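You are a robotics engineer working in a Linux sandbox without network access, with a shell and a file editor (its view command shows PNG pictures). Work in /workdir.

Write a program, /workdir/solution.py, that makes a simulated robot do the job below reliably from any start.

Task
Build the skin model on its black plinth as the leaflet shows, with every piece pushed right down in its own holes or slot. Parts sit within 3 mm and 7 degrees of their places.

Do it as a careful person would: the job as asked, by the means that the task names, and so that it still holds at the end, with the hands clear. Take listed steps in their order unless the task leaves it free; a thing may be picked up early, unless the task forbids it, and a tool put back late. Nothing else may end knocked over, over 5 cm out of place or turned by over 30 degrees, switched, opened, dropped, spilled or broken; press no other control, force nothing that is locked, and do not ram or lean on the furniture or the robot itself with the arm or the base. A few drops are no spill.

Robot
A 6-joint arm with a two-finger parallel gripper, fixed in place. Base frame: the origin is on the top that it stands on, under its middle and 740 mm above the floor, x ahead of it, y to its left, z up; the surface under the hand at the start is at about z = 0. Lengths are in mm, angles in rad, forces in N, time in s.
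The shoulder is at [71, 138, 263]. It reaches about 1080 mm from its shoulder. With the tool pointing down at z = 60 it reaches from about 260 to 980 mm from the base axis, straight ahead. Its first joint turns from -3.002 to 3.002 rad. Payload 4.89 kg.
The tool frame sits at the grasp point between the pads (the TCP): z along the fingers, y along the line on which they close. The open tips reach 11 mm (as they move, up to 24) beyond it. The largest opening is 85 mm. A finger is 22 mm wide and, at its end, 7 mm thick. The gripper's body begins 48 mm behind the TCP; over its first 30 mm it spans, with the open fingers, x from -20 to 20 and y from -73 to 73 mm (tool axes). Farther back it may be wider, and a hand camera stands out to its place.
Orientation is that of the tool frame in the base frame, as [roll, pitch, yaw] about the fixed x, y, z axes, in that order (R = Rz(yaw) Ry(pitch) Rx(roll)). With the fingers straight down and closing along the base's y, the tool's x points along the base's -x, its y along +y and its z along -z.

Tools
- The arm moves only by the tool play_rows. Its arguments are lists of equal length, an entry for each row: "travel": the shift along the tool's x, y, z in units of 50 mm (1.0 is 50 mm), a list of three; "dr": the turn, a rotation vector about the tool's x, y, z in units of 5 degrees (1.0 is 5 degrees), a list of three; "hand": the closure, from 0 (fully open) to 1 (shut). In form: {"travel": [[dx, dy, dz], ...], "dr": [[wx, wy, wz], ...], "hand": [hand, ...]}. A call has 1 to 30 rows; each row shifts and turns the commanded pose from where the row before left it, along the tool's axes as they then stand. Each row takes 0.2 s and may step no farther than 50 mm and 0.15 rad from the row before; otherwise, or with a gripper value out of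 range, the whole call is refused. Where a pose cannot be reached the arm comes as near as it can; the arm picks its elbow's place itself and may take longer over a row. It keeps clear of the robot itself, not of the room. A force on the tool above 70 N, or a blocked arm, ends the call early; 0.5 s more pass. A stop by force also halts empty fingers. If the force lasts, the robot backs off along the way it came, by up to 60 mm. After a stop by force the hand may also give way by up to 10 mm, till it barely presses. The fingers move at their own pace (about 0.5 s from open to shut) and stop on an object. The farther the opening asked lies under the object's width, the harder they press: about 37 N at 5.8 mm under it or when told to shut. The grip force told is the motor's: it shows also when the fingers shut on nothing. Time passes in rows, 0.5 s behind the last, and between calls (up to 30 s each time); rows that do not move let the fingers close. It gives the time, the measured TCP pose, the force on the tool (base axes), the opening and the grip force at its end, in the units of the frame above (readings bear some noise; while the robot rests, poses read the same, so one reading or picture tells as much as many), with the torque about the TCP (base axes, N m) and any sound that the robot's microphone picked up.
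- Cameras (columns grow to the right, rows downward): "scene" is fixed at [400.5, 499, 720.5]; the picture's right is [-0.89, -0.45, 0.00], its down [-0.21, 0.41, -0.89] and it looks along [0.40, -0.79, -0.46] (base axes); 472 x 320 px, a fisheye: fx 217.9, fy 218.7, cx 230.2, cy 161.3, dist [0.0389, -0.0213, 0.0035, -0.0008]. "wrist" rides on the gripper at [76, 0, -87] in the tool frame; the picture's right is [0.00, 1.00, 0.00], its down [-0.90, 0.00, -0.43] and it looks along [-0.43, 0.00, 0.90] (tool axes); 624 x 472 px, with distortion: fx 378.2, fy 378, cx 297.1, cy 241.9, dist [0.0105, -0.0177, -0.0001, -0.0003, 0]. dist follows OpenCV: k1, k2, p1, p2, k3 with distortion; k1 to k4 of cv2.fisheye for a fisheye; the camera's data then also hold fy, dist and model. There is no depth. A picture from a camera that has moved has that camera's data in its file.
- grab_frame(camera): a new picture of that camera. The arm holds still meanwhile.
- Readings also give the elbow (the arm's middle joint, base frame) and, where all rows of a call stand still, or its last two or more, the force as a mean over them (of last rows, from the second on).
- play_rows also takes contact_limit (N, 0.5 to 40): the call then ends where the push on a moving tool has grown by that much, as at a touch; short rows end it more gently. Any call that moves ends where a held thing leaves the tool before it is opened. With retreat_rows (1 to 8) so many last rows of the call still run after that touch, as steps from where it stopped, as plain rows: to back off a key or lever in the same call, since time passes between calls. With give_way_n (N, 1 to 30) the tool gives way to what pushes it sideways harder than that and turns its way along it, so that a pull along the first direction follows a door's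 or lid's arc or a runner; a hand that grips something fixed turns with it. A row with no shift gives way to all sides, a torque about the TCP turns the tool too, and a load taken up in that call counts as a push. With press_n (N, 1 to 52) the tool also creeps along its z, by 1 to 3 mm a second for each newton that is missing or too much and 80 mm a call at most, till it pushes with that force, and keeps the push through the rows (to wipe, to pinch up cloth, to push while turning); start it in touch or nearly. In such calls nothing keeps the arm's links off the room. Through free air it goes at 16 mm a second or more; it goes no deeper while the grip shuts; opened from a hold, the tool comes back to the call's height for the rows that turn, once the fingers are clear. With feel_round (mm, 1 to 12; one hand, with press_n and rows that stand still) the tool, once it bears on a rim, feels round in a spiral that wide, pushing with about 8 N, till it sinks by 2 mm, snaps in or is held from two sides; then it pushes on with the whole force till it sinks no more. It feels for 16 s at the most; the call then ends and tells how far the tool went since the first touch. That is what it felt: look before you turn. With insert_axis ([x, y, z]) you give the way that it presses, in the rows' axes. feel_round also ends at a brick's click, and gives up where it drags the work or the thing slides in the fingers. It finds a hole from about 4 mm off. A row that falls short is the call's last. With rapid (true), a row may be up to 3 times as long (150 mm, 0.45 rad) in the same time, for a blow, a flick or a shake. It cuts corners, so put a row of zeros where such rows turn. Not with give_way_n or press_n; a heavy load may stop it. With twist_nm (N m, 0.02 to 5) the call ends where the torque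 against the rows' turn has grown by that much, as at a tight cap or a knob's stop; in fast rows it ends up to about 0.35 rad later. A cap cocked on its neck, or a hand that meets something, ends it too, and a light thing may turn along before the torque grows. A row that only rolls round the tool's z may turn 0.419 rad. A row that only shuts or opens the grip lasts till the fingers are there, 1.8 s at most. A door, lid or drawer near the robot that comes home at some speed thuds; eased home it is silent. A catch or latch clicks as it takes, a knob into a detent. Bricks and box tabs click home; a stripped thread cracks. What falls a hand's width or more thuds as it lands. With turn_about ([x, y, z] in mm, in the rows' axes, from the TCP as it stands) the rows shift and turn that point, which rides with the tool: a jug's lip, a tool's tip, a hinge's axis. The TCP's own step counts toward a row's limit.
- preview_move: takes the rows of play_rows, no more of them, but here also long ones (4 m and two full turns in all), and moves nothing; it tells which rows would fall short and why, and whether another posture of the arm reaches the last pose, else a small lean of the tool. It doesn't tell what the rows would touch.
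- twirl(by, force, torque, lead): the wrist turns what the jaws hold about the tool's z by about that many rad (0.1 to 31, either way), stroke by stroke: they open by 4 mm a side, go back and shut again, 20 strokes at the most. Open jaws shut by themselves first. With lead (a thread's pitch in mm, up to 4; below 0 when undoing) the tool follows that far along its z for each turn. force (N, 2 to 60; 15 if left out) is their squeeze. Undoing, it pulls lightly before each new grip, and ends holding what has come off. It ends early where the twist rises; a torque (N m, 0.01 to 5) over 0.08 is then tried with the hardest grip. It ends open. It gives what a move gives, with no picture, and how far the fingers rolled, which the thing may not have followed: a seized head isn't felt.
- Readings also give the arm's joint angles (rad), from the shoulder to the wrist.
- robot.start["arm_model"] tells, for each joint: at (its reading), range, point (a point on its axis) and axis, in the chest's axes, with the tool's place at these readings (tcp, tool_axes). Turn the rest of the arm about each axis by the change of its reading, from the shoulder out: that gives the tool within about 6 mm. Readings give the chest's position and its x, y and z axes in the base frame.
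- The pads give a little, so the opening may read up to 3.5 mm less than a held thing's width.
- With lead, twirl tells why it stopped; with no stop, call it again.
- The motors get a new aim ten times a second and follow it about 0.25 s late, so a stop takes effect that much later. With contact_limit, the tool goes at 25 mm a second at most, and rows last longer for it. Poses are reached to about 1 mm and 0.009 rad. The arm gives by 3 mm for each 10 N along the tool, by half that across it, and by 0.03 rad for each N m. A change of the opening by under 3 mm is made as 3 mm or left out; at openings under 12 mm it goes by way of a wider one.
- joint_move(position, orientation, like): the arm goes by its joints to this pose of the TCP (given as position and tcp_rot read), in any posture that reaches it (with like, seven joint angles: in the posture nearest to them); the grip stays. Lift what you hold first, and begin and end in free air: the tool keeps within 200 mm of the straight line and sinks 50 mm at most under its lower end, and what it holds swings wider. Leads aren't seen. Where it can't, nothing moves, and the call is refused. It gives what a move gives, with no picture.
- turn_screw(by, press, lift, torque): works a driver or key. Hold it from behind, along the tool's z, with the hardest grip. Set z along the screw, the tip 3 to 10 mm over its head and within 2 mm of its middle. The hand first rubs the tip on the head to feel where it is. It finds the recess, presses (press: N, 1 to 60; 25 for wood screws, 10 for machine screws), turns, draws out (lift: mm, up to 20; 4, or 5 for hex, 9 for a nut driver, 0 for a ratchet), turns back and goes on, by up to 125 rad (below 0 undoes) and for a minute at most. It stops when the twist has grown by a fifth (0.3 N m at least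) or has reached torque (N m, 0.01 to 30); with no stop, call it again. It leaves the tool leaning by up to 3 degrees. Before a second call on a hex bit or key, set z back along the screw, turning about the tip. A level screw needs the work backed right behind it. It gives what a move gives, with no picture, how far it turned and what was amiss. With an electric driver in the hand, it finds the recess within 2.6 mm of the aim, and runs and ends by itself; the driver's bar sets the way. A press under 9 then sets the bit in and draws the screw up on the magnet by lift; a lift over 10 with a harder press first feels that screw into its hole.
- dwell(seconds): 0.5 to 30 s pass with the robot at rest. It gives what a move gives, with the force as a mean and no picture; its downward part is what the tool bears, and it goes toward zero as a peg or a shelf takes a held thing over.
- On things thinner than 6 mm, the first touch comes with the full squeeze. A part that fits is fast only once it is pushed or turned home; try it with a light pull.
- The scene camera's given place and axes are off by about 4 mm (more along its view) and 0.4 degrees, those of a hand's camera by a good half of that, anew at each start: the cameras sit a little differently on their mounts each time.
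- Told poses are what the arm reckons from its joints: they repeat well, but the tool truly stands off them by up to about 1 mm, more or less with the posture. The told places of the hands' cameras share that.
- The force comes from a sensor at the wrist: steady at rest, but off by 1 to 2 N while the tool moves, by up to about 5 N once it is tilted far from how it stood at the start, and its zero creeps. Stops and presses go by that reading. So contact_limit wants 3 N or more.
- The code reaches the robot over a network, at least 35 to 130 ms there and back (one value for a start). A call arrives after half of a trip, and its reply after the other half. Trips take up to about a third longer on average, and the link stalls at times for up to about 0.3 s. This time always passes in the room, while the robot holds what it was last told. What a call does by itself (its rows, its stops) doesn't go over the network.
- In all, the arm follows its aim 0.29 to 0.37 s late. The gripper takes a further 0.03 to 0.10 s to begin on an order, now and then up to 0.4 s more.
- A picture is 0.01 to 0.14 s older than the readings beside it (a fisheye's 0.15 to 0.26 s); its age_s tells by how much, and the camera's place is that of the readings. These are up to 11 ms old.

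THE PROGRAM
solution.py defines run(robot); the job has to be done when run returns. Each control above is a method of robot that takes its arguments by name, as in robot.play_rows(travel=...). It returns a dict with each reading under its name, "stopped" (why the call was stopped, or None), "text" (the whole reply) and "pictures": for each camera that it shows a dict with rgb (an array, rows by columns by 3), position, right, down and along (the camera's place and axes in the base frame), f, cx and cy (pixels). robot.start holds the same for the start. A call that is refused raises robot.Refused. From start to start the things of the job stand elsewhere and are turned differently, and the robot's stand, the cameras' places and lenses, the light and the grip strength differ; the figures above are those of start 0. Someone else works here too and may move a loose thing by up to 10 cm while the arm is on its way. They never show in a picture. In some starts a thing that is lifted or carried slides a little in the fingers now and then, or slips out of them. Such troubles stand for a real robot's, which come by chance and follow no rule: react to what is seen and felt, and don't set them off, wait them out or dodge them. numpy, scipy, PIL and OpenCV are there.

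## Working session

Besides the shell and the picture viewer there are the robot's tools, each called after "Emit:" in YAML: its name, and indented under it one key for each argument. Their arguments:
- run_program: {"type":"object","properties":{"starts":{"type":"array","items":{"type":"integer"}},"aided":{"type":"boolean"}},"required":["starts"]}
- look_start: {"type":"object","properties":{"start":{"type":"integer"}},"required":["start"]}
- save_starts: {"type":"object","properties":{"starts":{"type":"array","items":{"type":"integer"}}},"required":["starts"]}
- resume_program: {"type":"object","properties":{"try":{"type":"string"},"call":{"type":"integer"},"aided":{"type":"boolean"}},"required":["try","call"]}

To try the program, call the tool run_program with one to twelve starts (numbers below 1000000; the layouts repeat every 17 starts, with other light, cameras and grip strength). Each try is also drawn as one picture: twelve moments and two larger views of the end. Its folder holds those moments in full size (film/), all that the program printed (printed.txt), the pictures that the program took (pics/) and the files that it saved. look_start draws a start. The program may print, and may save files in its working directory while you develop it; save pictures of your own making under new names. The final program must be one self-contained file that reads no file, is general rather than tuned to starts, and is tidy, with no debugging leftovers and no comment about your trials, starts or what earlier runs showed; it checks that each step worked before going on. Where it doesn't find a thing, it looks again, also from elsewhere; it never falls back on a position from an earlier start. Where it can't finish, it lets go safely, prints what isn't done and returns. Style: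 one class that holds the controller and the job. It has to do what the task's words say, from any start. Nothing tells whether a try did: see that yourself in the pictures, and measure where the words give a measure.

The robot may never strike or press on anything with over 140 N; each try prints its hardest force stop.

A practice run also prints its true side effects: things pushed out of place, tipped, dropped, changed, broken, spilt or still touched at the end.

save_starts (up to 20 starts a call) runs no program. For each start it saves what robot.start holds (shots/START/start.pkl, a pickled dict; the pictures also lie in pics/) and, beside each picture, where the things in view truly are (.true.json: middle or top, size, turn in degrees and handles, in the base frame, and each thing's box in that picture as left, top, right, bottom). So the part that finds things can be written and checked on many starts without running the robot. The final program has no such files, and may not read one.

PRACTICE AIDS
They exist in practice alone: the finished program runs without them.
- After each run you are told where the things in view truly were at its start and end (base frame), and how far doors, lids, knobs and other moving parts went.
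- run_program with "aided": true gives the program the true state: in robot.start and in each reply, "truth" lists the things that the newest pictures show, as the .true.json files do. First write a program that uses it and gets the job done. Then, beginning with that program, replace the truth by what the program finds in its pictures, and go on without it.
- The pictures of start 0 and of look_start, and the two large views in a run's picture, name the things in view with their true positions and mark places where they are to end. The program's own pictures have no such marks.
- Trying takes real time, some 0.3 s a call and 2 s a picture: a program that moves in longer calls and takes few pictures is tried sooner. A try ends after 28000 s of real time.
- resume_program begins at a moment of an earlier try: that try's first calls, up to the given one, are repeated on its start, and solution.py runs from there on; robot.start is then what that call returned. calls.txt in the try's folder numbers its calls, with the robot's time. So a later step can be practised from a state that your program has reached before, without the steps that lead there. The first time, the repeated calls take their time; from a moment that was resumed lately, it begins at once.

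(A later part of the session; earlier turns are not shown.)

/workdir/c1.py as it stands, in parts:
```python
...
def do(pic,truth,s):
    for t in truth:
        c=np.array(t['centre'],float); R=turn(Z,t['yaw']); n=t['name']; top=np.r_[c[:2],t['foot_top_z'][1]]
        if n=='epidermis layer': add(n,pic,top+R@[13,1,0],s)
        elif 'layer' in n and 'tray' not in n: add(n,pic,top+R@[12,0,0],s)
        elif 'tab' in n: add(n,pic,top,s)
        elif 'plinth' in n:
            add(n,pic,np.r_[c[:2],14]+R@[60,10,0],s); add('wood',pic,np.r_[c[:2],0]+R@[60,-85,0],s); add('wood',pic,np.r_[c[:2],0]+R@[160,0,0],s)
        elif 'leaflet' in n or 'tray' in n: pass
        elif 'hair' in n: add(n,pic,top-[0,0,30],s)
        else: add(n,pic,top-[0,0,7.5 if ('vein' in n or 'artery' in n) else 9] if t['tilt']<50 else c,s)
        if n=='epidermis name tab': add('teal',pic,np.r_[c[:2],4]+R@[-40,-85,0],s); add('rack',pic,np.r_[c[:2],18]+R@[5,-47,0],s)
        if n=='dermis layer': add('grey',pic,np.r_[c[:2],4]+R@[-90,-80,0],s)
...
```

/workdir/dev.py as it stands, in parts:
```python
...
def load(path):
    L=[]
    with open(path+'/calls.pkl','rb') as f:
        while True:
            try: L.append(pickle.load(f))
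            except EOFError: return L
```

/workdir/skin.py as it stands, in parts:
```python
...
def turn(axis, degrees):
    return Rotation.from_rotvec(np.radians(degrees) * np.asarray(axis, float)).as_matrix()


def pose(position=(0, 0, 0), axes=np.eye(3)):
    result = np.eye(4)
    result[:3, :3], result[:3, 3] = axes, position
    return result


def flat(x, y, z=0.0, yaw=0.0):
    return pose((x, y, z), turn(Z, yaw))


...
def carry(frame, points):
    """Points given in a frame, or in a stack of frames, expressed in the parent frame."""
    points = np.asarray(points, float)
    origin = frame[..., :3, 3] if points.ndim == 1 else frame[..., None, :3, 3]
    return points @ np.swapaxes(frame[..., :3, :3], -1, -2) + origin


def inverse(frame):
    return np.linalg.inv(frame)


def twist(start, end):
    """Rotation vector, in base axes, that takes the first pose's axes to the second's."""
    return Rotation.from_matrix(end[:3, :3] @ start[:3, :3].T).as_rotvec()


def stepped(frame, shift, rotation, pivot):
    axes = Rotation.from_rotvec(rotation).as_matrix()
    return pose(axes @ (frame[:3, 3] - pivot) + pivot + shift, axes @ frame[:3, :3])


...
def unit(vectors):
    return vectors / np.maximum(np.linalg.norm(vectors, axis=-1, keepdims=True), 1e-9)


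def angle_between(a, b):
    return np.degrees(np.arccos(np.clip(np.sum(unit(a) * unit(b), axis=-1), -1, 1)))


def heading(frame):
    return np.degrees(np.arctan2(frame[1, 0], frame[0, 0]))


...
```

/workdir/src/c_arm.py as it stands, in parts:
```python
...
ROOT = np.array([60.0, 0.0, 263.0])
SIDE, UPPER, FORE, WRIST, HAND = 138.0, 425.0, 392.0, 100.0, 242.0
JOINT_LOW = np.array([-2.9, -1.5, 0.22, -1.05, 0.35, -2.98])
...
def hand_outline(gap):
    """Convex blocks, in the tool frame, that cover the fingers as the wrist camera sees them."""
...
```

View /workdir/v/a.png

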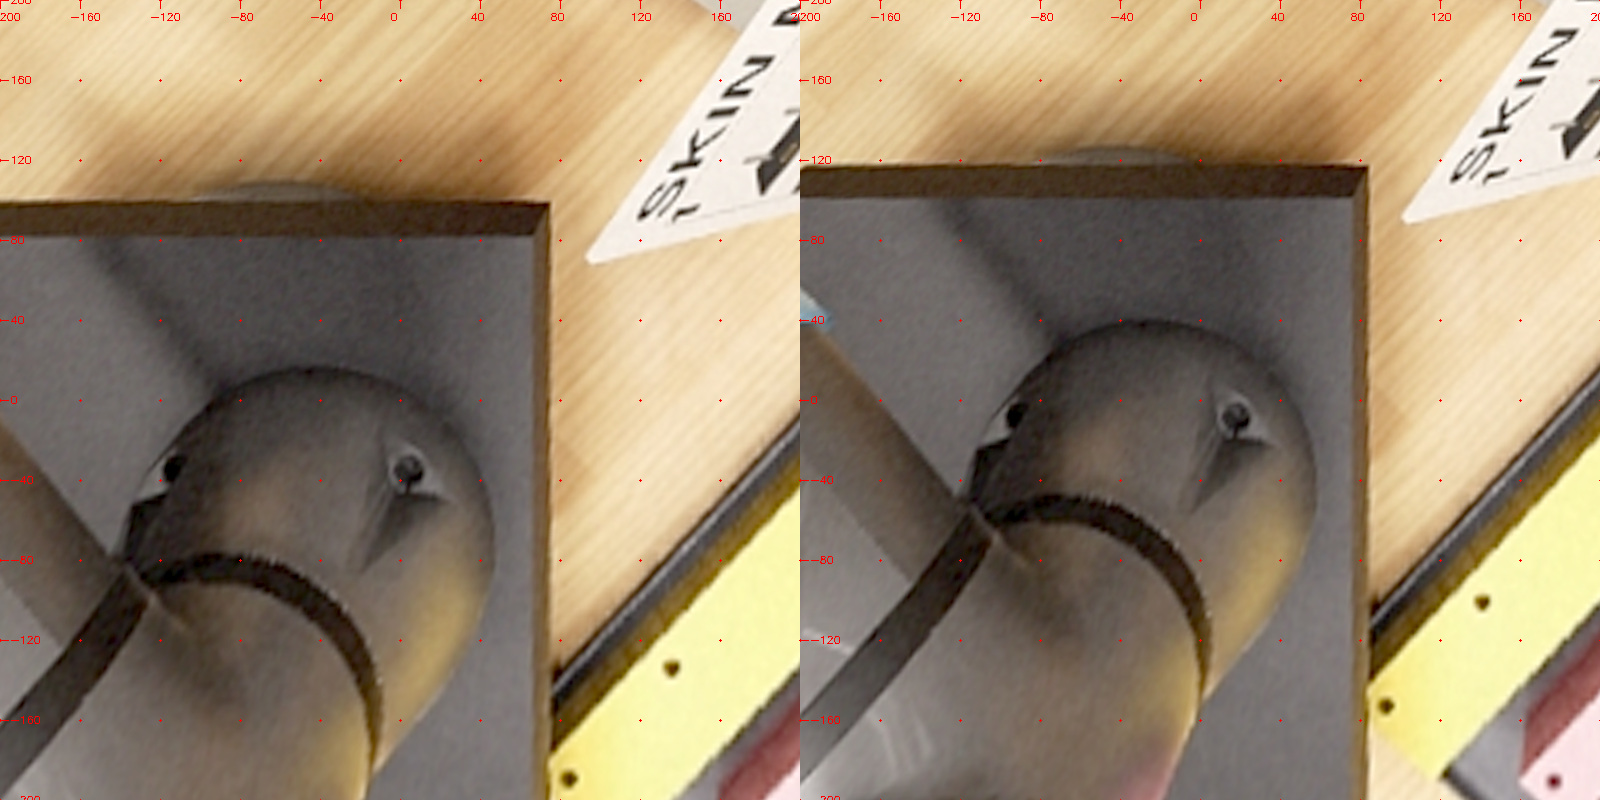

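```bash
cd /workdir; sed -i 's/SIDE, UPPER, FORE, WRIST, HAND = 138.0/SIDE, UPPER, FORE, WRIST, HAND = 135.0/' src/c_arm.py
cat > src/b_shapes.py <<'E'
# ---------------------------------------------------------------- shapes
# A shape has solids (for clearance), outlines (convex point sets whose edges are sought in pictures),
# probes (colour samples that pick it out on the table) and, if it is handled, grips.

def box(x, y, low, high, length, width, axes=np.eye(3)):
    half = np.array([length, width, high - low]) / 2
    return Record(frame=pose((x, y, (low + high) / 2), axes), half=half, round=False)


def rod(x, y, low, high, radius, axes=np.eye(3)):
    solid = box(x, y, low, high, 2 * radius, 2 * radius, axes)
    solid.round = True
    return solid


def corners(solid):
    return carry(solid.frame, np.array(list(product((-1, 1), repeat=3))) * solid.half)


def skin(solid, spacing=14.0):
    """Points spread over a solid's surface."""
    grid = np.array(list(product(*(np.linspace(-1, 1, int(2 * h / spacing) + 3) for h in solid.half))))
    grid = grid[np.abs(grid).max(1) == 1]
    if solid.round:
        grid[:, :2] /= np.maximum(np.linalg.norm(grid[:, :2], axis=1, keepdims=True), 1)
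    return carry(solid.frame, grid * solid.half)


def lathe(profile, x=0.0, y=0.0, count=24):
    angles = np.linspace(0, 2 * np.pi, count, endpoint=False)
    return np.array([(x + radius * np.cos(a), y + radius * np.sin(a), z) for radius, z in profile for a in angles])


def patch(x, y, z, length, width, across=2, along=2):
    return np.array([(x + a, y + b, z) for a in np.linspace(-length, length, along) / 2
                     for b in np.linspace(-width, width, across) / 2])


def border(z, length, width, count=6):
    points = patch(0, 0, z, length, width, count, count)
    return points[np.abs(points[:, :2] / (length / 2, width / 2)).max(1) > 0.999]


def outline(points, colour, joined=False, face=False, weight=1.0):
    """Joined outlines make up one silhouette; a face is seen only from above."""
    return Record(points=points, colour=colour, joined=joined, face=face, weight=weight)


def grip(yaw, width, contact, foci, tilts, depths, shifts=(0,), cost=0.0):
    """Fingers close along y turned by yaw, on contact points (x, z), about one of the foci (x, z)."""
    return Record(yaw=yaw, width=width, contact=np.array(contact, float), foci=foci, tilts=tilts, depths=depths,
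                  shifts=shifts, cost=cost)


def shape(kind, solids, outlines, probes, grips=(), symmetry=1, colour=None, entry=0.0):
    points = np.vstack([skin(solid) for solid in solids])
    return Record(kind=kind, solids=solids, outlines=outlines, probes=probes, grips=grips, symmetry=symmetry,
                  colour=colour, entry=entry, points=points, middle=(points.min(0) + points.max(0)) / 2,
                  size=np.ptp(points, axis=0), grasps=None)


def layer(colour, length, height, holes, entry):
    outlines = [outline(patch(0, 0, height, length, 56), "light", face=True, weight=0.5)]
    outlines += [outline(lathe([(radius, height)], x, y), "shade", face=True) for x, y, radius in holes]
    probes = [("hole", np.array([(x, y, height) for x, y, _ in holes]), 0.6),
              (colour, patch(0, 0, height, length - 16, 36, 3, 7), 0.4),
              (colour, border(height, length + 24, 80), -0.2)]
    contact = list(product(np.arange(-30, 31, 2), np.arange(1, height, 2)))
    grips = [grip(0, 56, contact, [(x, height) for x in (0, -9, 9, -18, 18)], range(-60, 61, 10),
                  (5, 8, 11, 16, 21))]
    return shape("layer", [box(0, 0, 0, height, length, 56)], outlines, probes, grips, 1, colour, entry)


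def blob_probes(colour, ring):
    return [(colour, lathe([(4, 0)], count=6), 1.0), (colour, lathe([(ring, 0)], count=12), -0.8)]


def plug(colour, profile):
    """A round piece on a single peg."""
    top, radius = profile[-1][1], max(r for r, _ in profile)
    waist = [z for r, z in profile if r == radius]
    outlines = [outline(lathe(profile), colour, True), outline(lathe([(3.5, 0), (3.5, 12)]), colour, True)]
    spine = np.arange(waist[0], waist[-1] + 0.1, 0.5)
    foci = [(0, z) for z in np.linspace(waist[0] + 2, waist[-1] - 2, 2 if top < 30 else 3)]
    grips = [grip(0, 2 * radius, [(0, z) for z in spine], foci, range(-180, 180, 15), (2, 5, 8, 12), (-6, 0, 6))]
    return shape("plug", [rod(0, 0, 12, top, radius), rod(0, 0, 0, 12, 3.5)], outlines, blob_probes(colour, 32),
                 grips, 24, colour, 12.0)


def vessel(colour):
    lying = turn(X, 90)
    rail = box(0, 0, 12, 16, 8, 44)
    outlines = [outline(carry(pose((0, 0, 21.5), lying), lathe([(7.5, -27), (7.5, 27)])), colour, True),
                outline(corners(rail), colour, True)]
    outlines += [outline(lathe([(2, 0), (2.6, 1), (2.6, 12)], 0, y), colour, True) for y in (-14, 14)]
    solids = [rod(0, 0, -5.5, 48.5, 7.5, lying), rail, rod(0, -14, 0, 12, 2.6), rod(0, 14, 0, 12, 2.6)]
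    grips = [grip(0, 54, lathe([(6, 0)])[:, :2] + (0, 21.5), [(0, 21.5)], range(-180, 180, 10), (-2, 1, 4, 7),
                  (-5, 0, 5)),
             grip(90, 15, [(x, 21.5) for x in range(-26, 27)], [(x, 21.5) for x in (-10, 0, 10)],
                  range(-45, 46, 15), (3, 6), cost=4.0)]
    return shape("vessel", solids, outlines, blob_probes(colour, 45), grips, 2, colour, 12.0)


def hair():
    outlines = [outline(lathe([(3.5, 4), (3.5, 86), (2.6, 96), (0.8, 106)]), "hair", True),
                outline(lathe([(2.5, 0), (4.2, 3), (4.2, 6), (3.5, 9)]), "hair", True)]
    grips = [grip(0, 7, [(0, z) for z in range(56, 87)], [(0, 76)], range(-90, 91, 15), (2, 6, 11, 16), (-6, 0, 6))]
    return shape("hair", [rod(0, 0, 0, 106, 3.6)], outlines, blob_probes("hair", 70), grips, 24, "hair", 54.0)


def tab(colour):
    solids = [box(0, 0, 15, 36, 46, 6), box(0, 0, 0, 15, 16, 6)]
    grips = [grip(90, 46, list(product((-2, 2), range(16, 36))), [(0, 27)], range(-90, 91, 10), (-3, 0, 3, 6, 9),
                  (-5, 0, 5)),
             grip(0, 6, list(product(range(-22, 23, 2), range(16, 36, 2))), [(0, 27)], range(-60, 61, 15), (2, 8),
                  cost=2.0)]
    return shape("tab", solids, [outline(corners(solid), colour, True) for solid in solids],
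                 blob_probes(colour, 40), grips, 2, colour, 10.5)


PLINTH_TOP, SLOT_TOP, POST_TOP = 14.0, 24.5, 99.0
SLOTS, SLOT_ROW = (-80.0, 12.0, 92.0), -45.0
POSTS, POST_ROW = (-113.0, -41.0), 34.0


def plinth():
    slab = box(0, 0, 0, PLINTH_TOP, 280, 125)
    solids = [slab] + [rod(x, POST_ROW, PLINTH_TOP, POST_TOP, 3.8) for x in POSTS]
    solids += [box(x, SLOT_ROW, PLINTH_TOP, SLOT_TOP, 27, 16.5) for x in SLOTS]
    outlines = [outline(corners(box(0, 0, 1, PLINTH_TOP - 1, 279.5, 124.5)), "shade", weight=0.4)]
    for x in SLOTS:
        outlines += [outline(patch(x, SLOT_ROW, SLOT_TOP, 26.6, 16), "light", face=True),
                     outline(patch(x, SLOT_ROW, SLOT_TOP, 17.5, 7.5), "shade", face=True)]
    probes = [("grey", patch(0, 10, 10, 260, 85, 4, 8), 0.4), ("grey", patch(0, -45, 10, 260, 24, 2, 4), 0.2),
              ("grey", border(10, 305, 150), -0.4), ("glint", np.array([(x, SLOT_ROW, SLOT_TOP) for x in SLOTS]), 0.4)]
    return shape("plinth", solids, outlines, probes)


def tray_solids(length, width):
    solids = [box(0, 0, 0, 4, length, width)]
    solids += [box(0, side * (width / 2 - 2), 0, 14, length, 4) for side in (-1, 1)]
    return solids + [box(side * (length / 2 - 2), 0, 0, 14, 4, width) for side in (-1, 1)]


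def tray_outline(length, width, colour):
    rim = [lathe([(10, 2), (10, 13)], x, y, 12) for x, y, _ in patch(0, 0, 0, length - 21, width - 21)]
    return outline(np.vstack(rim), colour)


HAIR_RACK, TAB_RACK = [(x, 75, 4) for x in (-70, -35, 0)], [(x, 32, 4) for x in (-70, -5, 60)]


def parts_tray():
    racks = [box(0, -15, 4, 18, 180, 36), box(58.5, -72, 4, 18.5, 75, 56), box(-35, 75, 4, 36, 110, 30)]
    solids = tray_solids(220, 220) + racks + [box(x, y, 4, 15, 27, 16.5) for x, y, _ in TAB_RACK]
    outlines = [tray_outline(220, 220, "teal")] + [outline(corners(rack), "grey") for rack in racks]
    probes = [("teal", patch(-45, -70, 10, 90, 50, 3, 4), 0.4), ("teal", patch(65, 78, 10, 60, 36, 2, 3), 0.3),
              ("teal", border(10, 208, 208), 0.3), ("teal", border(10, 250, 250), -0.4),
              ("teal", np.vstack([patch(0, -15, 18, 160, 16, 2, 5), patch(58, -72, 18, 50, 36)]), -0.4)]
    return shape("tray", solids, outlines, probes)


def layer_tray():
    probes = [("grey", border(10, 268, 238, 9), 1.0), ("grey", border(10, 304, 274, 9), -1.0)]
    return shape("tray", tray_solids(280, 250), [tray_outline(280, 250, "grey")], probes)


def leaflet():
    board = box(0, -19.5, -20, 285, 420, 4, turn(X, -29.7))
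    solids = [board, box(0, 10, 0, 4, 420, 175)]
    solids += [box(x, y, 0, top, 4, 40) for x in (-126, 126) for y, top in ((-20, 130), (20, 160), (65, 120))]
    probes = [("white", carry(board.frame, patch(0, 0, h, 390, 0, 1, 9)), 0.25) for h in (-138, -50, 50, 138)]
    probes += [("white", patch(0, -115, 0, 390, 0, 1, 9), -0.4)]
    probes += [("white", carry(board.frame, patch(0, 0, h, 460, 0, 1, 2)), -0.2) for h in (-138, 0, 138)]
    return shape("leaflet", solids, [outline(corners(board), "white")], probes)


def catalogue():
    """The shape of each thing, by name."""
    def holes(middle, *rows):
        return [(x - middle, y, radius) for xs, y, radius in rows for x in xs]

    posts, hairs = (POSTS, 14, 4.2), ((-105, -78, -51), -13, 4.6)
    shapes = {
        "leaflet": leaflet(), "plinth": plinth(), "parts tray": parts_tray(), "layer tray": layer_tray(),
        "fat layer": layer("yellow", 250, 30, holes(0, posts, ((75, 108), 14, 3.1), ((75, 108), -14, 3.1)), 85.0),
        "dermis layer": layer("pink", 175, 40, holes(-37.5, posts, hairs, ((-7, 35), -13, 4.1), ((14,), 11, 4.1)), 55.0),
        "epidermis layer": layer("beige", 95, 14, holes(-77.5, posts, hairs, ((-77,), 14, 4.1)), 15.0),
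        "artery": vessel("red"), "vein": vessel("blue"),
        "nerve ending": plug("green", [(7, 12), (8.3, 14), (8.3, 30), (6, 35), (2, 39)]),
        "oil gland": plug("orange", [(6, 12), (8.2, 15), (8.2, 32), (5, 36)]),
        "sweat gland": plug("purple", [(7, 12), (8.4, 14), (8.4, 34), (5, 37)]),
        "mole": plug("brown", [(7, 12), (8.5, 14), (8.5, 20), (7, 22.5), (3.5, 25)]),
        "epidermis tab": tab("beige"), "dermis tab": tab("pink"), "fat tab": tab("yellow")}
    return shapes | dict.fromkeys(STEPS[5], hair())


# The leaflet's steps. Each piece has a carrier, and the place of its foot in the carrier's frame.
STEPS = [
    {"fat layer": ("plinth", (0, POST_ROW - 14, PLINTH_TOP))},
    {"dermis layer": ("plinth", (-37.5, POST_ROW - 14, PLINTH_TOP + 30))},
    {"epidermis layer": ("plinth", (-77.5, POST_ROW - 14, PLINTH_TOP + 70))},
    {"artery": ("fat layer", (75, 0, 18)), "vein": ("fat layer", (108, 0, 18))},
    {"mole": ("epidermis layer", (0.5, 14, 2)), "oil gland": ("dermis layer", (30.5, -13, 28)),
     "nerve ending": ("dermis layer", (51.5, 11, 28)), "sweat gland": ("dermis layer", (72.5, -13, 28))},
    {"first hair": ("epidermis layer", (-27.5, -13, -40)), "second hair": ("epidermis layer", (-0.5, -13, -40)),
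     "third hair": ("epidermis layer", (26.5, -13, -40))},
    {name: ("plinth", (x, SLOT_ROW, PLINTH_TOP)) for name, x in zip(("epidermis tab", "dermis tab", "fat tab"), SLOTS)}]
SEATS = {name: seat for step in STEPS for name, seat in step.items()}


def solids_at(form, frame):
    return [Record(frame=frame @ solid.frame, half=solid.half, round=solid.round) for solid in form.solids]


def clearance(points, radii, solids, limit=30.0):
    """Distance, up to limit, from each sphere to the nearest solid."""
    cloud = points.reshape(-1, 3).astype(np.float32)
    reach = limit + np.max(radii)
    distance = np.full(len(cloud), reach, np.float32)
    low, high = cloud.min(0) - reach, cloud.max(0) + reach
    for solid in solids:
        centre, axes = solid.frame[:3, 3].astype(np.float32), solid.frame[:3, :3].astype(np.float32)
        extent = np.abs(axes) @ solid.half
        if np.any(centre + extent < low) or np.any(centre - extent > high):
            continue
        x, y, z = np.abs(axes.T @ (cloud - centre).T)
        half = solid.half.astype(np.float32)
        excess = [np.hypot(x, y) - half[0], z - half[2]] if solid.round else [x - half[0], y - half[1], z - half[2]]
        outside = np.sqrt(sum(np.maximum(e, 0) ** 2 for e in excess))
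        distance = np.minimum(distance, outside + np.minimum(np.maximum.reduce(excess), 0))
    return np.minimum(distance.reshape(points.shape[:-1]) - radii, limit)


def in_sight(eyes, points, solids):
    """Whether the line from each point to its eye passes all solids, taken as boxes."""
    eyes, points = np.broadcast_arrays(eyes, points)
    if not solids or not points.size:
        return np.ones(points.shape[:-1], bool)
    frames, half = inverse(np.array([s.frame for s in solids])), np.array([s.half for s in solids])[:, None]
    start = carry(frames, points.reshape(-1, 3))
    way = carry(frames, eyes.reshape(-1, 3)) - start
    way = np.where(np.abs(way) < 1e-6, 1e-6, way)
    a, b = (-half - start) / way, (half - start) / way
    enter, leave = np.minimum(a, b).max(-1), np.maximum(a, b).min(-1)
    return ~np.any((enter < leave) & (leave > 0.01) & (enter < 1), 0).reshape(points.shape[:-1])


E
cat > src/d_vision.py <<'E'
# ---------------------------------------------------------------- pictures

# Hue (degrees), saturation and value ranges of the materials.
COLOURS = {
    "red": ((-9, 10), (0.5, 2), (0.25, 2)), "blue": ((207, 240), (0.4, 2), (0.1, 2)),
    "green": ((85, 145), (0.35, 2), (0.08, 2)), "purple": ((248, 300), (0.33, 2), (0.1, 2)),
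    "orange": ((16, 44), (0.66, 2), (0.35, 2)), "brown": ((0, 27), (0.33, 2), (0.05, 0.68)),
    "hair": ((0, 32), (0.4, 2), (0.04, 0.48)), "teal": ((170, 198), (0.35, 2), (0.15, 2)),
    "yellow": ((46, 68), (0.26, 2), (0.3, 2)), "pink": ((-35, 9), (0.08, 0.65), (0.35, 2)),
    "beige": ((17, 52), (0.07, 0.62), (0.33, 2)), "wood": ((27, 56), (0.22, 0.66), (0.45, 2)),
    "white": ((-360, 360), (-1, 0.2), (0.45, 2)), "grey": ((-360, 360), (-1, 0.27), (-1, 0.72))}


def make_view(picture, tool, gap, mount):
    """A wrist picture with its camera; mount corrects the camera's told place."""
    rgb = cv2.GaussianBlur(np.asarray(picture["rgb"], np.float32) / 255, (0, 0), 0.7)
    axes = Rotation.from_matrix(np.array([picture[key] for key in ("right", "down", "along")]).T).as_matrix()
    told = pose(picture["position"], axes)
    return Record(rgb=rgb, told=told, camera=told @ mount, tool=tool, gap=gap, maps={},
                  focal=np.array([picture["f"], picture["fy"]]), centre=np.array([picture["cx"], picture["cy"]]),
                  radial=np.array(picture["dist"], float)[:2])


def project(view, points):
    """Pixels of points in the base frame; those behind or far beside the camera land outside the picture."""
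    local = (points - view.camera[:3, 3]) @ view.camera[:3, :3]
    plane = local[..., :2] / np.maximum(local[..., 2:], 1.0)
    square = np.minimum(np.sum(plane ** 2, -1, keepdims=True), 1.5)
    return view.centre + view.focal * plane * (1 + view.radial[0] * square + view.radial[1] * square ** 2)


def sample(image, pixels):
    pixels = np.clip(pixels, -9, 9999).astype(np.float32)
    return cv2.remap(image, pixels[..., 0], pixels[..., 1], cv2.INTER_LINEAR)


def colour_map(view, colour):
    """How much each pixel looks like a material, from 0 to 1."""
    if colour not in view.maps:
        red = view.rgb[..., 0]
        if colour in ("light", "shade"):
            result = red if colour == "light" else 1 - red
        elif colour in ("hole", "glint"):
            kind = cv2.MORPH_BLACKHAT if colour == "hole" else cv2.MORPH_TOPHAT
            spots = np.clip(cv2.morphologyEx(red, kind, np.ones((19, 19))) / 0.4, 0, 1)
            result = cv2.dilate(spots, np.ones((5, 5)))
        else:
            hsv = cv2.cvtColor(view.rgb, cv2.COLOR_RGB2HSV)
            middle = sum(COLOURS[colour][0]) / 2
            channels = ((hsv[..., 0] - middle + 180) % 360 - 180 + middle, hsv[..., 1], hsv[..., 2])
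            result = np.ones_like(red)
            for channel, (low, high), soft in zip(channels, COLOURS[colour], (8, 0.12, 0.06)):
                result = result * np.clip(np.minimum(channel - low, high - channel) / soft + 0.5, 0, 1)
        view.maps[colour] = np.ascontiguousarray(result, np.float32)
    return view.maps[colour]


def blank_out(mask, view, points, margin):
    hull = cv2.convexHull(np.clip(project(view, points), -9999, 9999).astype(np.int32))
    cv2.fillConvexPoly(mask, hull, 0)
    cv2.polylines(mask, [hull], True, 0, 2 * margin + 1)


def open_map(view):
    """1 where the picture shows the room, 0 on the fingers and at its edge."""
    if "open" not in view.maps:
        mask = np.zeros(view.rgb.shape[:2], np.float32)
        mask[5:-5, 5:-5] = 1
        for block in hand_outline(view.gap):
            blank_out(mask, view, carry(view.tool, block), 10 if np.allclose(view.camera, view.told) else 3)
        view.maps["open"] = mask
    return view.maps["open"]


def edge_points(view, form, frame, blockers):
    """Points on the shape's visible outlines, with their outward picture normals and outline numbers."""
    eye, found, hulls = view.camera[:3, 3], [], {}
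    for number, part in enumerate(form.outlines):
        points = carry(frame, part.points)
        depth = (points - eye) @ view.camera[:3, 2]
        if depth.max() < 30 or (part.face and unit(eye - points[0]) @ frame[:3, 2] < 0.25):
            continue
        points = points[depth > 10]
        pixels = project(view, points)
        ring = cv2.convexHull(pixels.astype(np.float32), clockwise=False, returnPoints=False).ravel()
        if len(ring) < 3:
            continue
        following = np.roll(ring, -1)
        sides = pixels[following] - pixels[ring]
        lengths = np.maximum(np.linalg.norm(sides, axis=1), 1e-6)
        normals = sides[:, ::-1] * (1, -1) / lengths[:, None]
        ends = np.cumsum(lengths)
        count = int(np.clip(ends[-1] / 3, 10, 90))
        along = (np.arange(count) + 0.5) * ends[-1] / count
        side = np.searchsorted(ends, along)
        share = (1 - (ends[side] - along) / lengths[side])[:, None]
        near, far = (1 - share) / depth[depth > 10][ring[side], None], share / depth[depth > 10][following[side], None]
        found.append(((points[ring[side]] * near + points[following[side]] * far) / (near + far), normals[side],
                      np.full(count, number)))
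        if part.joined:
            hulls[number] = (normals, np.sum(normals * pixels[ring], 1))
    if not found:
        return np.zeros((0, 3)), np.zeros((0, 2)), np.zeros(0, int)
    points, normals, numbers = (np.concatenate(column) for column in zip(*found))
    pixels = project(view, points)
    keep = sample(open_map(view), pixels[None])[0] > 0.99
    for number, (planes, offsets) in hulls.items():
        keep &= (numbers == number) | ((pixels @ planes.T - offsets).max(1) > 1.5)
    keep[keep] = in_sight(eye, points[keep], blockers)
    return points[keep], normals[keep], numbers[keep]


def edge_offsets(view, form, pixels, normals, numbers, reach):
    """How far along each normal the shape's edge lies in the picture, and whether one was found."""
    steps = np.arange(-reach - 2.5, reach + 2.6, 0.5)
    tracks = pixels[:, None] + normals[:, None] * steps[:, None]
    profile = sample(view.rgb, tracks)
    slope = np.linalg.norm(profile[:, 2:] - profile[:, :-2], axis=-1)
    member = np.zeros(tracks.shape[:2], np.float32)
    colours = np.array([part.colour for part in form.outlines])[numbers]
    for colour in set(colours):
        member[colours == colour] = sample(colour_map(view, colour), tracks[colours == colour])
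    contrast = (member[:, :-10] + member[:, 2:-8] - member[:, 8:-2] - member[:, 10:]) / 2
    middle = slope[:, 4:-4]
    peak = (middle >= slope[:, 3:-5]) & (middle >= slope[:, 5:-3]) & (middle > 0.02) & (contrast > 0.12)
    peak &= sample(open_map(view), tracks[:, 5:-5]) > 0.99
    score = peak * np.sqrt(middle) * contrast / (1 + (steps[5:-5] / reach) ** 2)
    rows, best = np.arange(len(pixels)), score.argmax(1)
    before, at, after = (slope[rows, best + 4 + k] for k in (-1, 0, 1))
    fine = 0.25 * (after - before) / np.maximum(2 * at - before - after, 1e-6)
    return steps[best + 5] + np.clip(fine, -0.3, 0.3), score.max(1) > 0


def edge_equations(view, form, frame, blockers, reach):
    """Weighted rows for a small move of the shape and of the camera, and counts of matched and visible edge."""
    points, normals, numbers = edge_points(view, form, frame, blockers)
    if len(points) < 6:
        return np.zeros((0, 6)), np.zeros((0, 6)), np.zeros(0), 0.0, 0.0
    offsets, found = edge_offsets(view, form, project(view, points), normals, numbers, reach)
    local = (points - view.camera[:3, 3]) @ view.camera[:3, :3]
    pull = np.c_[normals, -np.sum(normals * local[:, :2], 1) / local[:, 2]] * view.focal[0] / local[:, 2:]
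    world = pull @ view.camera[:3, :3].T
    by_shape = np.c_[world, np.cross(points - carry(frame, form.middle), world)]
    by_camera = -np.c_[pull, np.cross(local, pull)]
    weight = np.array([part.weight for part in form.outlines])[numbers]
    root = np.sqrt(found * weight / (1 + (offsets / (0.3 * reach)) ** 2) / (0.25 + len(points) / 150))
    matched = np.sum(found / (1 + (offsets / 1.4) ** 4))
    return by_shape * root[:, None], by_camera * root[:, None], offsets * root, matched, float(len(points))


def prior_equations(form, frame, expected, spread, axes):
    """Rows that hold a pose near the expected one; spread is in mm and degrees, along and about axes."""
    rows = np.kron(np.eye(2), axes.T) / np.r_[spread[:3], np.radians(spread[3:])][:, None]
    return rows, rows @ np.r_[carry(expected, form.middle) - carry(frame, form.middle), twist(frame, expected)]


def fit(form, frame, views, blockers, spread, reaches=(8, 5, 3, 2, 2), axes=np.eye(3), expected=None):
    """Fits a shape's pose to the pictures. Gives the pose, the share of its edge that matches, and how much is seen."""
    expected = frame if expected is None else expected
    for reach in reaches:
        rows, values = prior_equations(form, frame, expected, spread, axes)
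        edges = [edge_equations(view, form, frame, blockers, reach) for view in views]
        rows, values = np.vstack([rows] + [e[0] for e in edges]), np.concatenate([values] + [e[2] for e in edges])
        step = np.linalg.solve(rows.T @ rows, rows.T @ values)
        frame = stepped(frame, step[:3], step[3:], carry(frame, form.middle))
    seen = sum(e[4] for e in edges)
    return Record(pose=frame, match=sum(e[3] for e in edges) / max(seen, 1), seen=seen,
                  matches=[e[3] / max(e[4], 1) for e in edges], counts=[e[4] for e in edges])


def table_map(views, colour, height, grid, covers):
    """Mean colour membership, over the views that show them, of grid points at a height."""
    total, count = np.zeros(grid.shape[:2], np.float32), np.zeros(grid.shape[:2], np.float32)
    for view in views:
        mask = open_map(view).copy()
        for points in covers:
            if np.min((points - view.camera[:3, 3]) @ view.camera[:3, 2]) > -100:
                blank_out(mask, view, points, 4)
        pixels = project(view, grid + height * Z)
        shown = sample(mask, pixels)
        total += shown * sample(colour_map(view, colour), pixels)
        count += shown
    return total / np.maximum(count, 0.8)


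def spot(form, views, centre, radius, covers=(), floor=0.0, count=3):
    """Best places (score, pose) for a shape's probes on the table within a square round centre."""
    small = form.kind in ("plug", "vessel", "hair", "tab")
    cell = 2.5 if small else 4.0
    pad = int(max(np.linalg.norm(points[:, :2], axis=1).max() for _, points, _ in form.probes) / cell) + 2
    size = 2 * int(radius / cell) + 1
    ticks = (np.arange(size + 2 * pad) - size // 2 - pad) * cell
    grid = np.stack(np.meshgrid(centre[0] + ticks, centre[1] + ticks, [0.0], indexing="ij"), -1)[:, :, 0]
    options = [(z, 0) for z in (4, 11, 19, 27, 35)] if small else [(0, yaw) for yaw in range(0, 360, 5)]
    maps, best, choice = {}, np.full((size, size), -9, np.float32), np.zeros((size, size), int)
    for number, (z, yaw) in enumerate(options):
        score = np.zeros_like(best)
        for colour, points, weight in form.probes:
            key = (colour, floor + z + points[0, 2])
            if key not in maps:
                maps[key] = table_map(views, *key, grid, covers)
            cells = np.rint((points @ turn(Z, yaw).T)[:, :2] / cell).astype(int) + pad
            score += sum(maps[key][i:i + size, j:j + size] for i, j in cells) * np.float32(weight / len(points))
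        choice[score > best] = number
        best = np.maximum(best, score)
    places = []
    for _ in range(count):
        i, j = np.unravel_index(best.argmax(), best.shape)
        z, yaw = options[choice[i, j]]
        places.append((float(best[i, j]), flat(*grid[i + pad, j + pad, :2], floor + z, yaw)))
        cv2.circle(best, (int(j), int(i)), int(35 / cell), -9, -1)
    return places


def resting_axes(form):
    """Ways in which a small piece may stand or lie."""
    tilts = {"plug": (0, 40, 90, 180), "vessel": (0, 35, -35, 81, -81, 180), "hair": (90,), "tab": (90, 0)}[form.kind]
    axis = Y if form.kind == "vessel" else X
    whole = form.kind != "vessel"
    return [turn(Z, yaw) @ turn(axis, tilt) for tilt in tilts
            for yaw in ((0,) if form.kind == "plug" and tilt % 180 == 0 else range(0, 360 if whole else 180, 30))]


E
cat src/a_*.py src/b_*.py src/c_*.py src/d_*.py > skin.py
cat > off.py <<'E'
from skin import *
import pickle,time
from PIL import Image
np.set_printoptions(suppress=True,linewidth=200,precision=2)
def tool_of(l): return pose(l['position'],Rotation.from_euler('xyz',l['tcp_rot']).as_matrix())
def views_of(run,mount=np.eye(4)):
    log=pickle.load(open(f'/workdir/runs/{run}/log.pkl','rb'))
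    return [make_view(l['pic'],tool_of(l['last']),l['last']['finger_gap'],mount) for l in log],log
def draw(view,items,scale=2,crop=None,size=110,blockers=()):
    im=cv2.resize((255*view.rgb**0.75).astype(np.uint8),None,fx=scale,fy=scale,interpolation=cv2.INTER_CUBIC)
    e=cv2.resize(open_map(view),None,fx=scale,fy=scale); im[(e>.2)&(e<.8)]=(0,120,255)
    for form,T in items:
        P,n,k=edge_points(view,form,T,list(blockers))
        if len(P)<1: continue
        uv=project(view,P); off,ok=edge_offsets(view,form,uv,n,k,2)
        for u,o,g in zip(uv,off,ok): cv2.circle(im,tuple(np.round((u+.5)*scale-.5).astype(int).tolist()),1,(255,255,255) if g and abs(o)<1.4 else (255,0,255),-1)
    if crop is not None:
        c=(project(view,np.array(crop,float))*scale).astype(int); s=size*scale//2
        im=np.pad(im,((2*s,2*s),(2*s,2*s),(0,0))); c=np.clip(c,-s,[624*scale+s,472*scale+s])+2*s; im=im[c[1]-s:c[1]+s,c[0]-s:c[0]+s]
    return im[::-1,::-1]
def sheet(L,cols,name='/workdir/v/a.png'):
    L=list(L)
    while len(L)%cols: L.append(L[0]*0)
    Image.fromarray(np.vstack([np.hstack(L[i:i+cols]) for i in range(0,len(L),cols)])).save(name)
def desc(form,T): return f"{np.round(carry(T,form.middle),1)} yaw {heading(T):.1f} tilt {angle_between(T[:3,2],Z):.1f}"
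E
cat > t1.py <<'E'
from off import *
C=catalogue(); ims=[]
for s in (1,6,8,15):
    V,log=views_of(f'008_start{s}'); V=V[:4]; items=[]; cov=[]; bl=[]
    for n in ('leaflet','parts tray','plinth','fat layer','dermis layer','epidermis layer','layer tray'):
        t=time.time(); f=C[n]
        c=spot(f,V,(450,-100),750,cov,floor=4 if f.kind=='layer' else 0,count=2)
        r=fit(f,c[0][1],V,bl,(20,20,.5,.2,.2,10),(12,8,5,4,3,3))
        print(s,n,np.round([x[0] for x in c],2),desc(f,r.pose),round(r.match,2),r.seen,round(time.time()-t,1)); items.append((f,r.pose))
        if n=='leaflet': cov=[carry(r.pose,f.outlines[0].points)]; bl=solids_at(f,r.pose)
    ims.append(draw(V[1],items,1))
sheet(ims,2)
E
python t1.py
```

```text
1 leaflet [0.82 0.79] [  -1.7 -541.2  132.5] yaw 135.5 tilt 0.0 0.23 102.0 0.6
1 parts tray [0.87 0.56] [736.9 214.1  17.6] yaw 45.3 tilt 0.0 0.46 847.0 0.3
1 plinth [0.97 0.79] [532.8  13.5  49.1] yaw 127.5 tilt 0.1 0.55 461.0 0.3
1 fat layer [0.95 0.74] [ 268.5 -122.7   18.8] yaw 40.9 tilt 0.0 0.67 370.0 0.3
1 dermis layer [0.75 0.7 ] [ 323.6 -184.8   23.8] yaw 40.8 tilt 0.0 0.75 413.0 0.3
1 epidermis layer [0.78 0.78] [391.7 220.5  10.9] yaw 42.2 tilt 0.0 0.29 275.0 0.3
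1 layer tray [0.77 0.55] [ 321.5 -186.5    5.8] yaw -139.0 tilt 0.4 0.72 213.0 0.2
6 leaflet [0.72 0.63] [372.4 192.4 131.1] yaw 44.4 tilt 0.7 0.6 147.0 0.5
6 parts tray [0.77 0.53] [759.6 176.5  17.6] yaw 42.5 tilt 0.1 0.5 830.0 0.3
6 plinth [0.98 0.76] [564.6   2.6  49.1] yaw 165.8 tilt 0.2 0.7 418.0 0.3
6 fat layer [0.98 0.8 ] [ 301.9 -171.4   19. ] yaw 42.2 tilt 0.0 0.61 383.0 0.2
6 dermis layer [0.97 0.79] [ 358.7 -231.2   23.8] yaw 41.9 tilt 0.1 0.64 404.0 0.2
6 epidermis layer [0.94 0.78] [ 399.1 -312.    10.9] yaw -137.8 tilt 0.0 0.86 220.0 0.2
6 layer tray [0.66 0.55] [ 358.2 -231.6    6.6] yaw 43.0 tilt 0.4 0.62 216.0 0.2
8 leaflet [0.69 0.65] [373.6 341.6 132.3] yaw 54.9 tilt 0.2 0.83 229.0 0.5
8 parts tray [0.79 0.61] [700.1 246.6  17.5] yaw 44.2 tilt 0.2 0.54 681.0 0.3
8 plinth [0.99 0.77] [531.9  70.3  49.6] yaw -53.8 tilt 0.4 0.85 449.0 0.3
8 fat layer [0.98 0.83] [239.6 -86.8  19. ] yaw 47.1 tilt 0.1 0.95 283.0 0.2
8 dermis layer [0.97 0.8 ] [ 299.7 -142.2   24. ] yaw 47.2 tilt 0.1 0.98 309.0 0.2
8 epidermis layer [0.97 0.86] [ 359.9 -198.2   11. ] yaw 47.1 tilt 0.0 0.98 207.0 0.2
8 layer tray [0.61 0.51] [ 300.8 -146.3    5.8] yaw 46.7 tilt 1.0 0.67 179.0 0.2
15 leaflet [0.85 0.84] [374.2 190.8 131.1] yaw 45.3 tilt 0.1 0.69 191.0 0.5
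15 parts tray [0.86 0.57] [781.9 172.2  16.8] yaw 46.1 tilt 0.2 0.5 575.0 0.3
15 plinth [0.98 0.73] [551.4  -6.4  49.1] yaw -91.8 tilt 0.1 0.78 500.0 0.3
15 fat layer [0.93 0.79] [ 291.5 -180.5   18.6] yaw 43.7 tilt 0.1 0.64 362.0 0.2
15 dermis layer [0.86 0.74] [ 351.2 -235.8   24.1] yaw 44.6 tilt 0.1 0.9 311.0 0.2
15 epidermis layer [0.85 0.84] [  60.3 -406.7   11. ] yaw -43.5 tilt 0.0 0.26 94.0 0.2
15 layer tray [0.82 0.55] [ 348.8 -239.6    6. ] yaw 44.8 tilt 0.5 0.76 199.0 0.2
```

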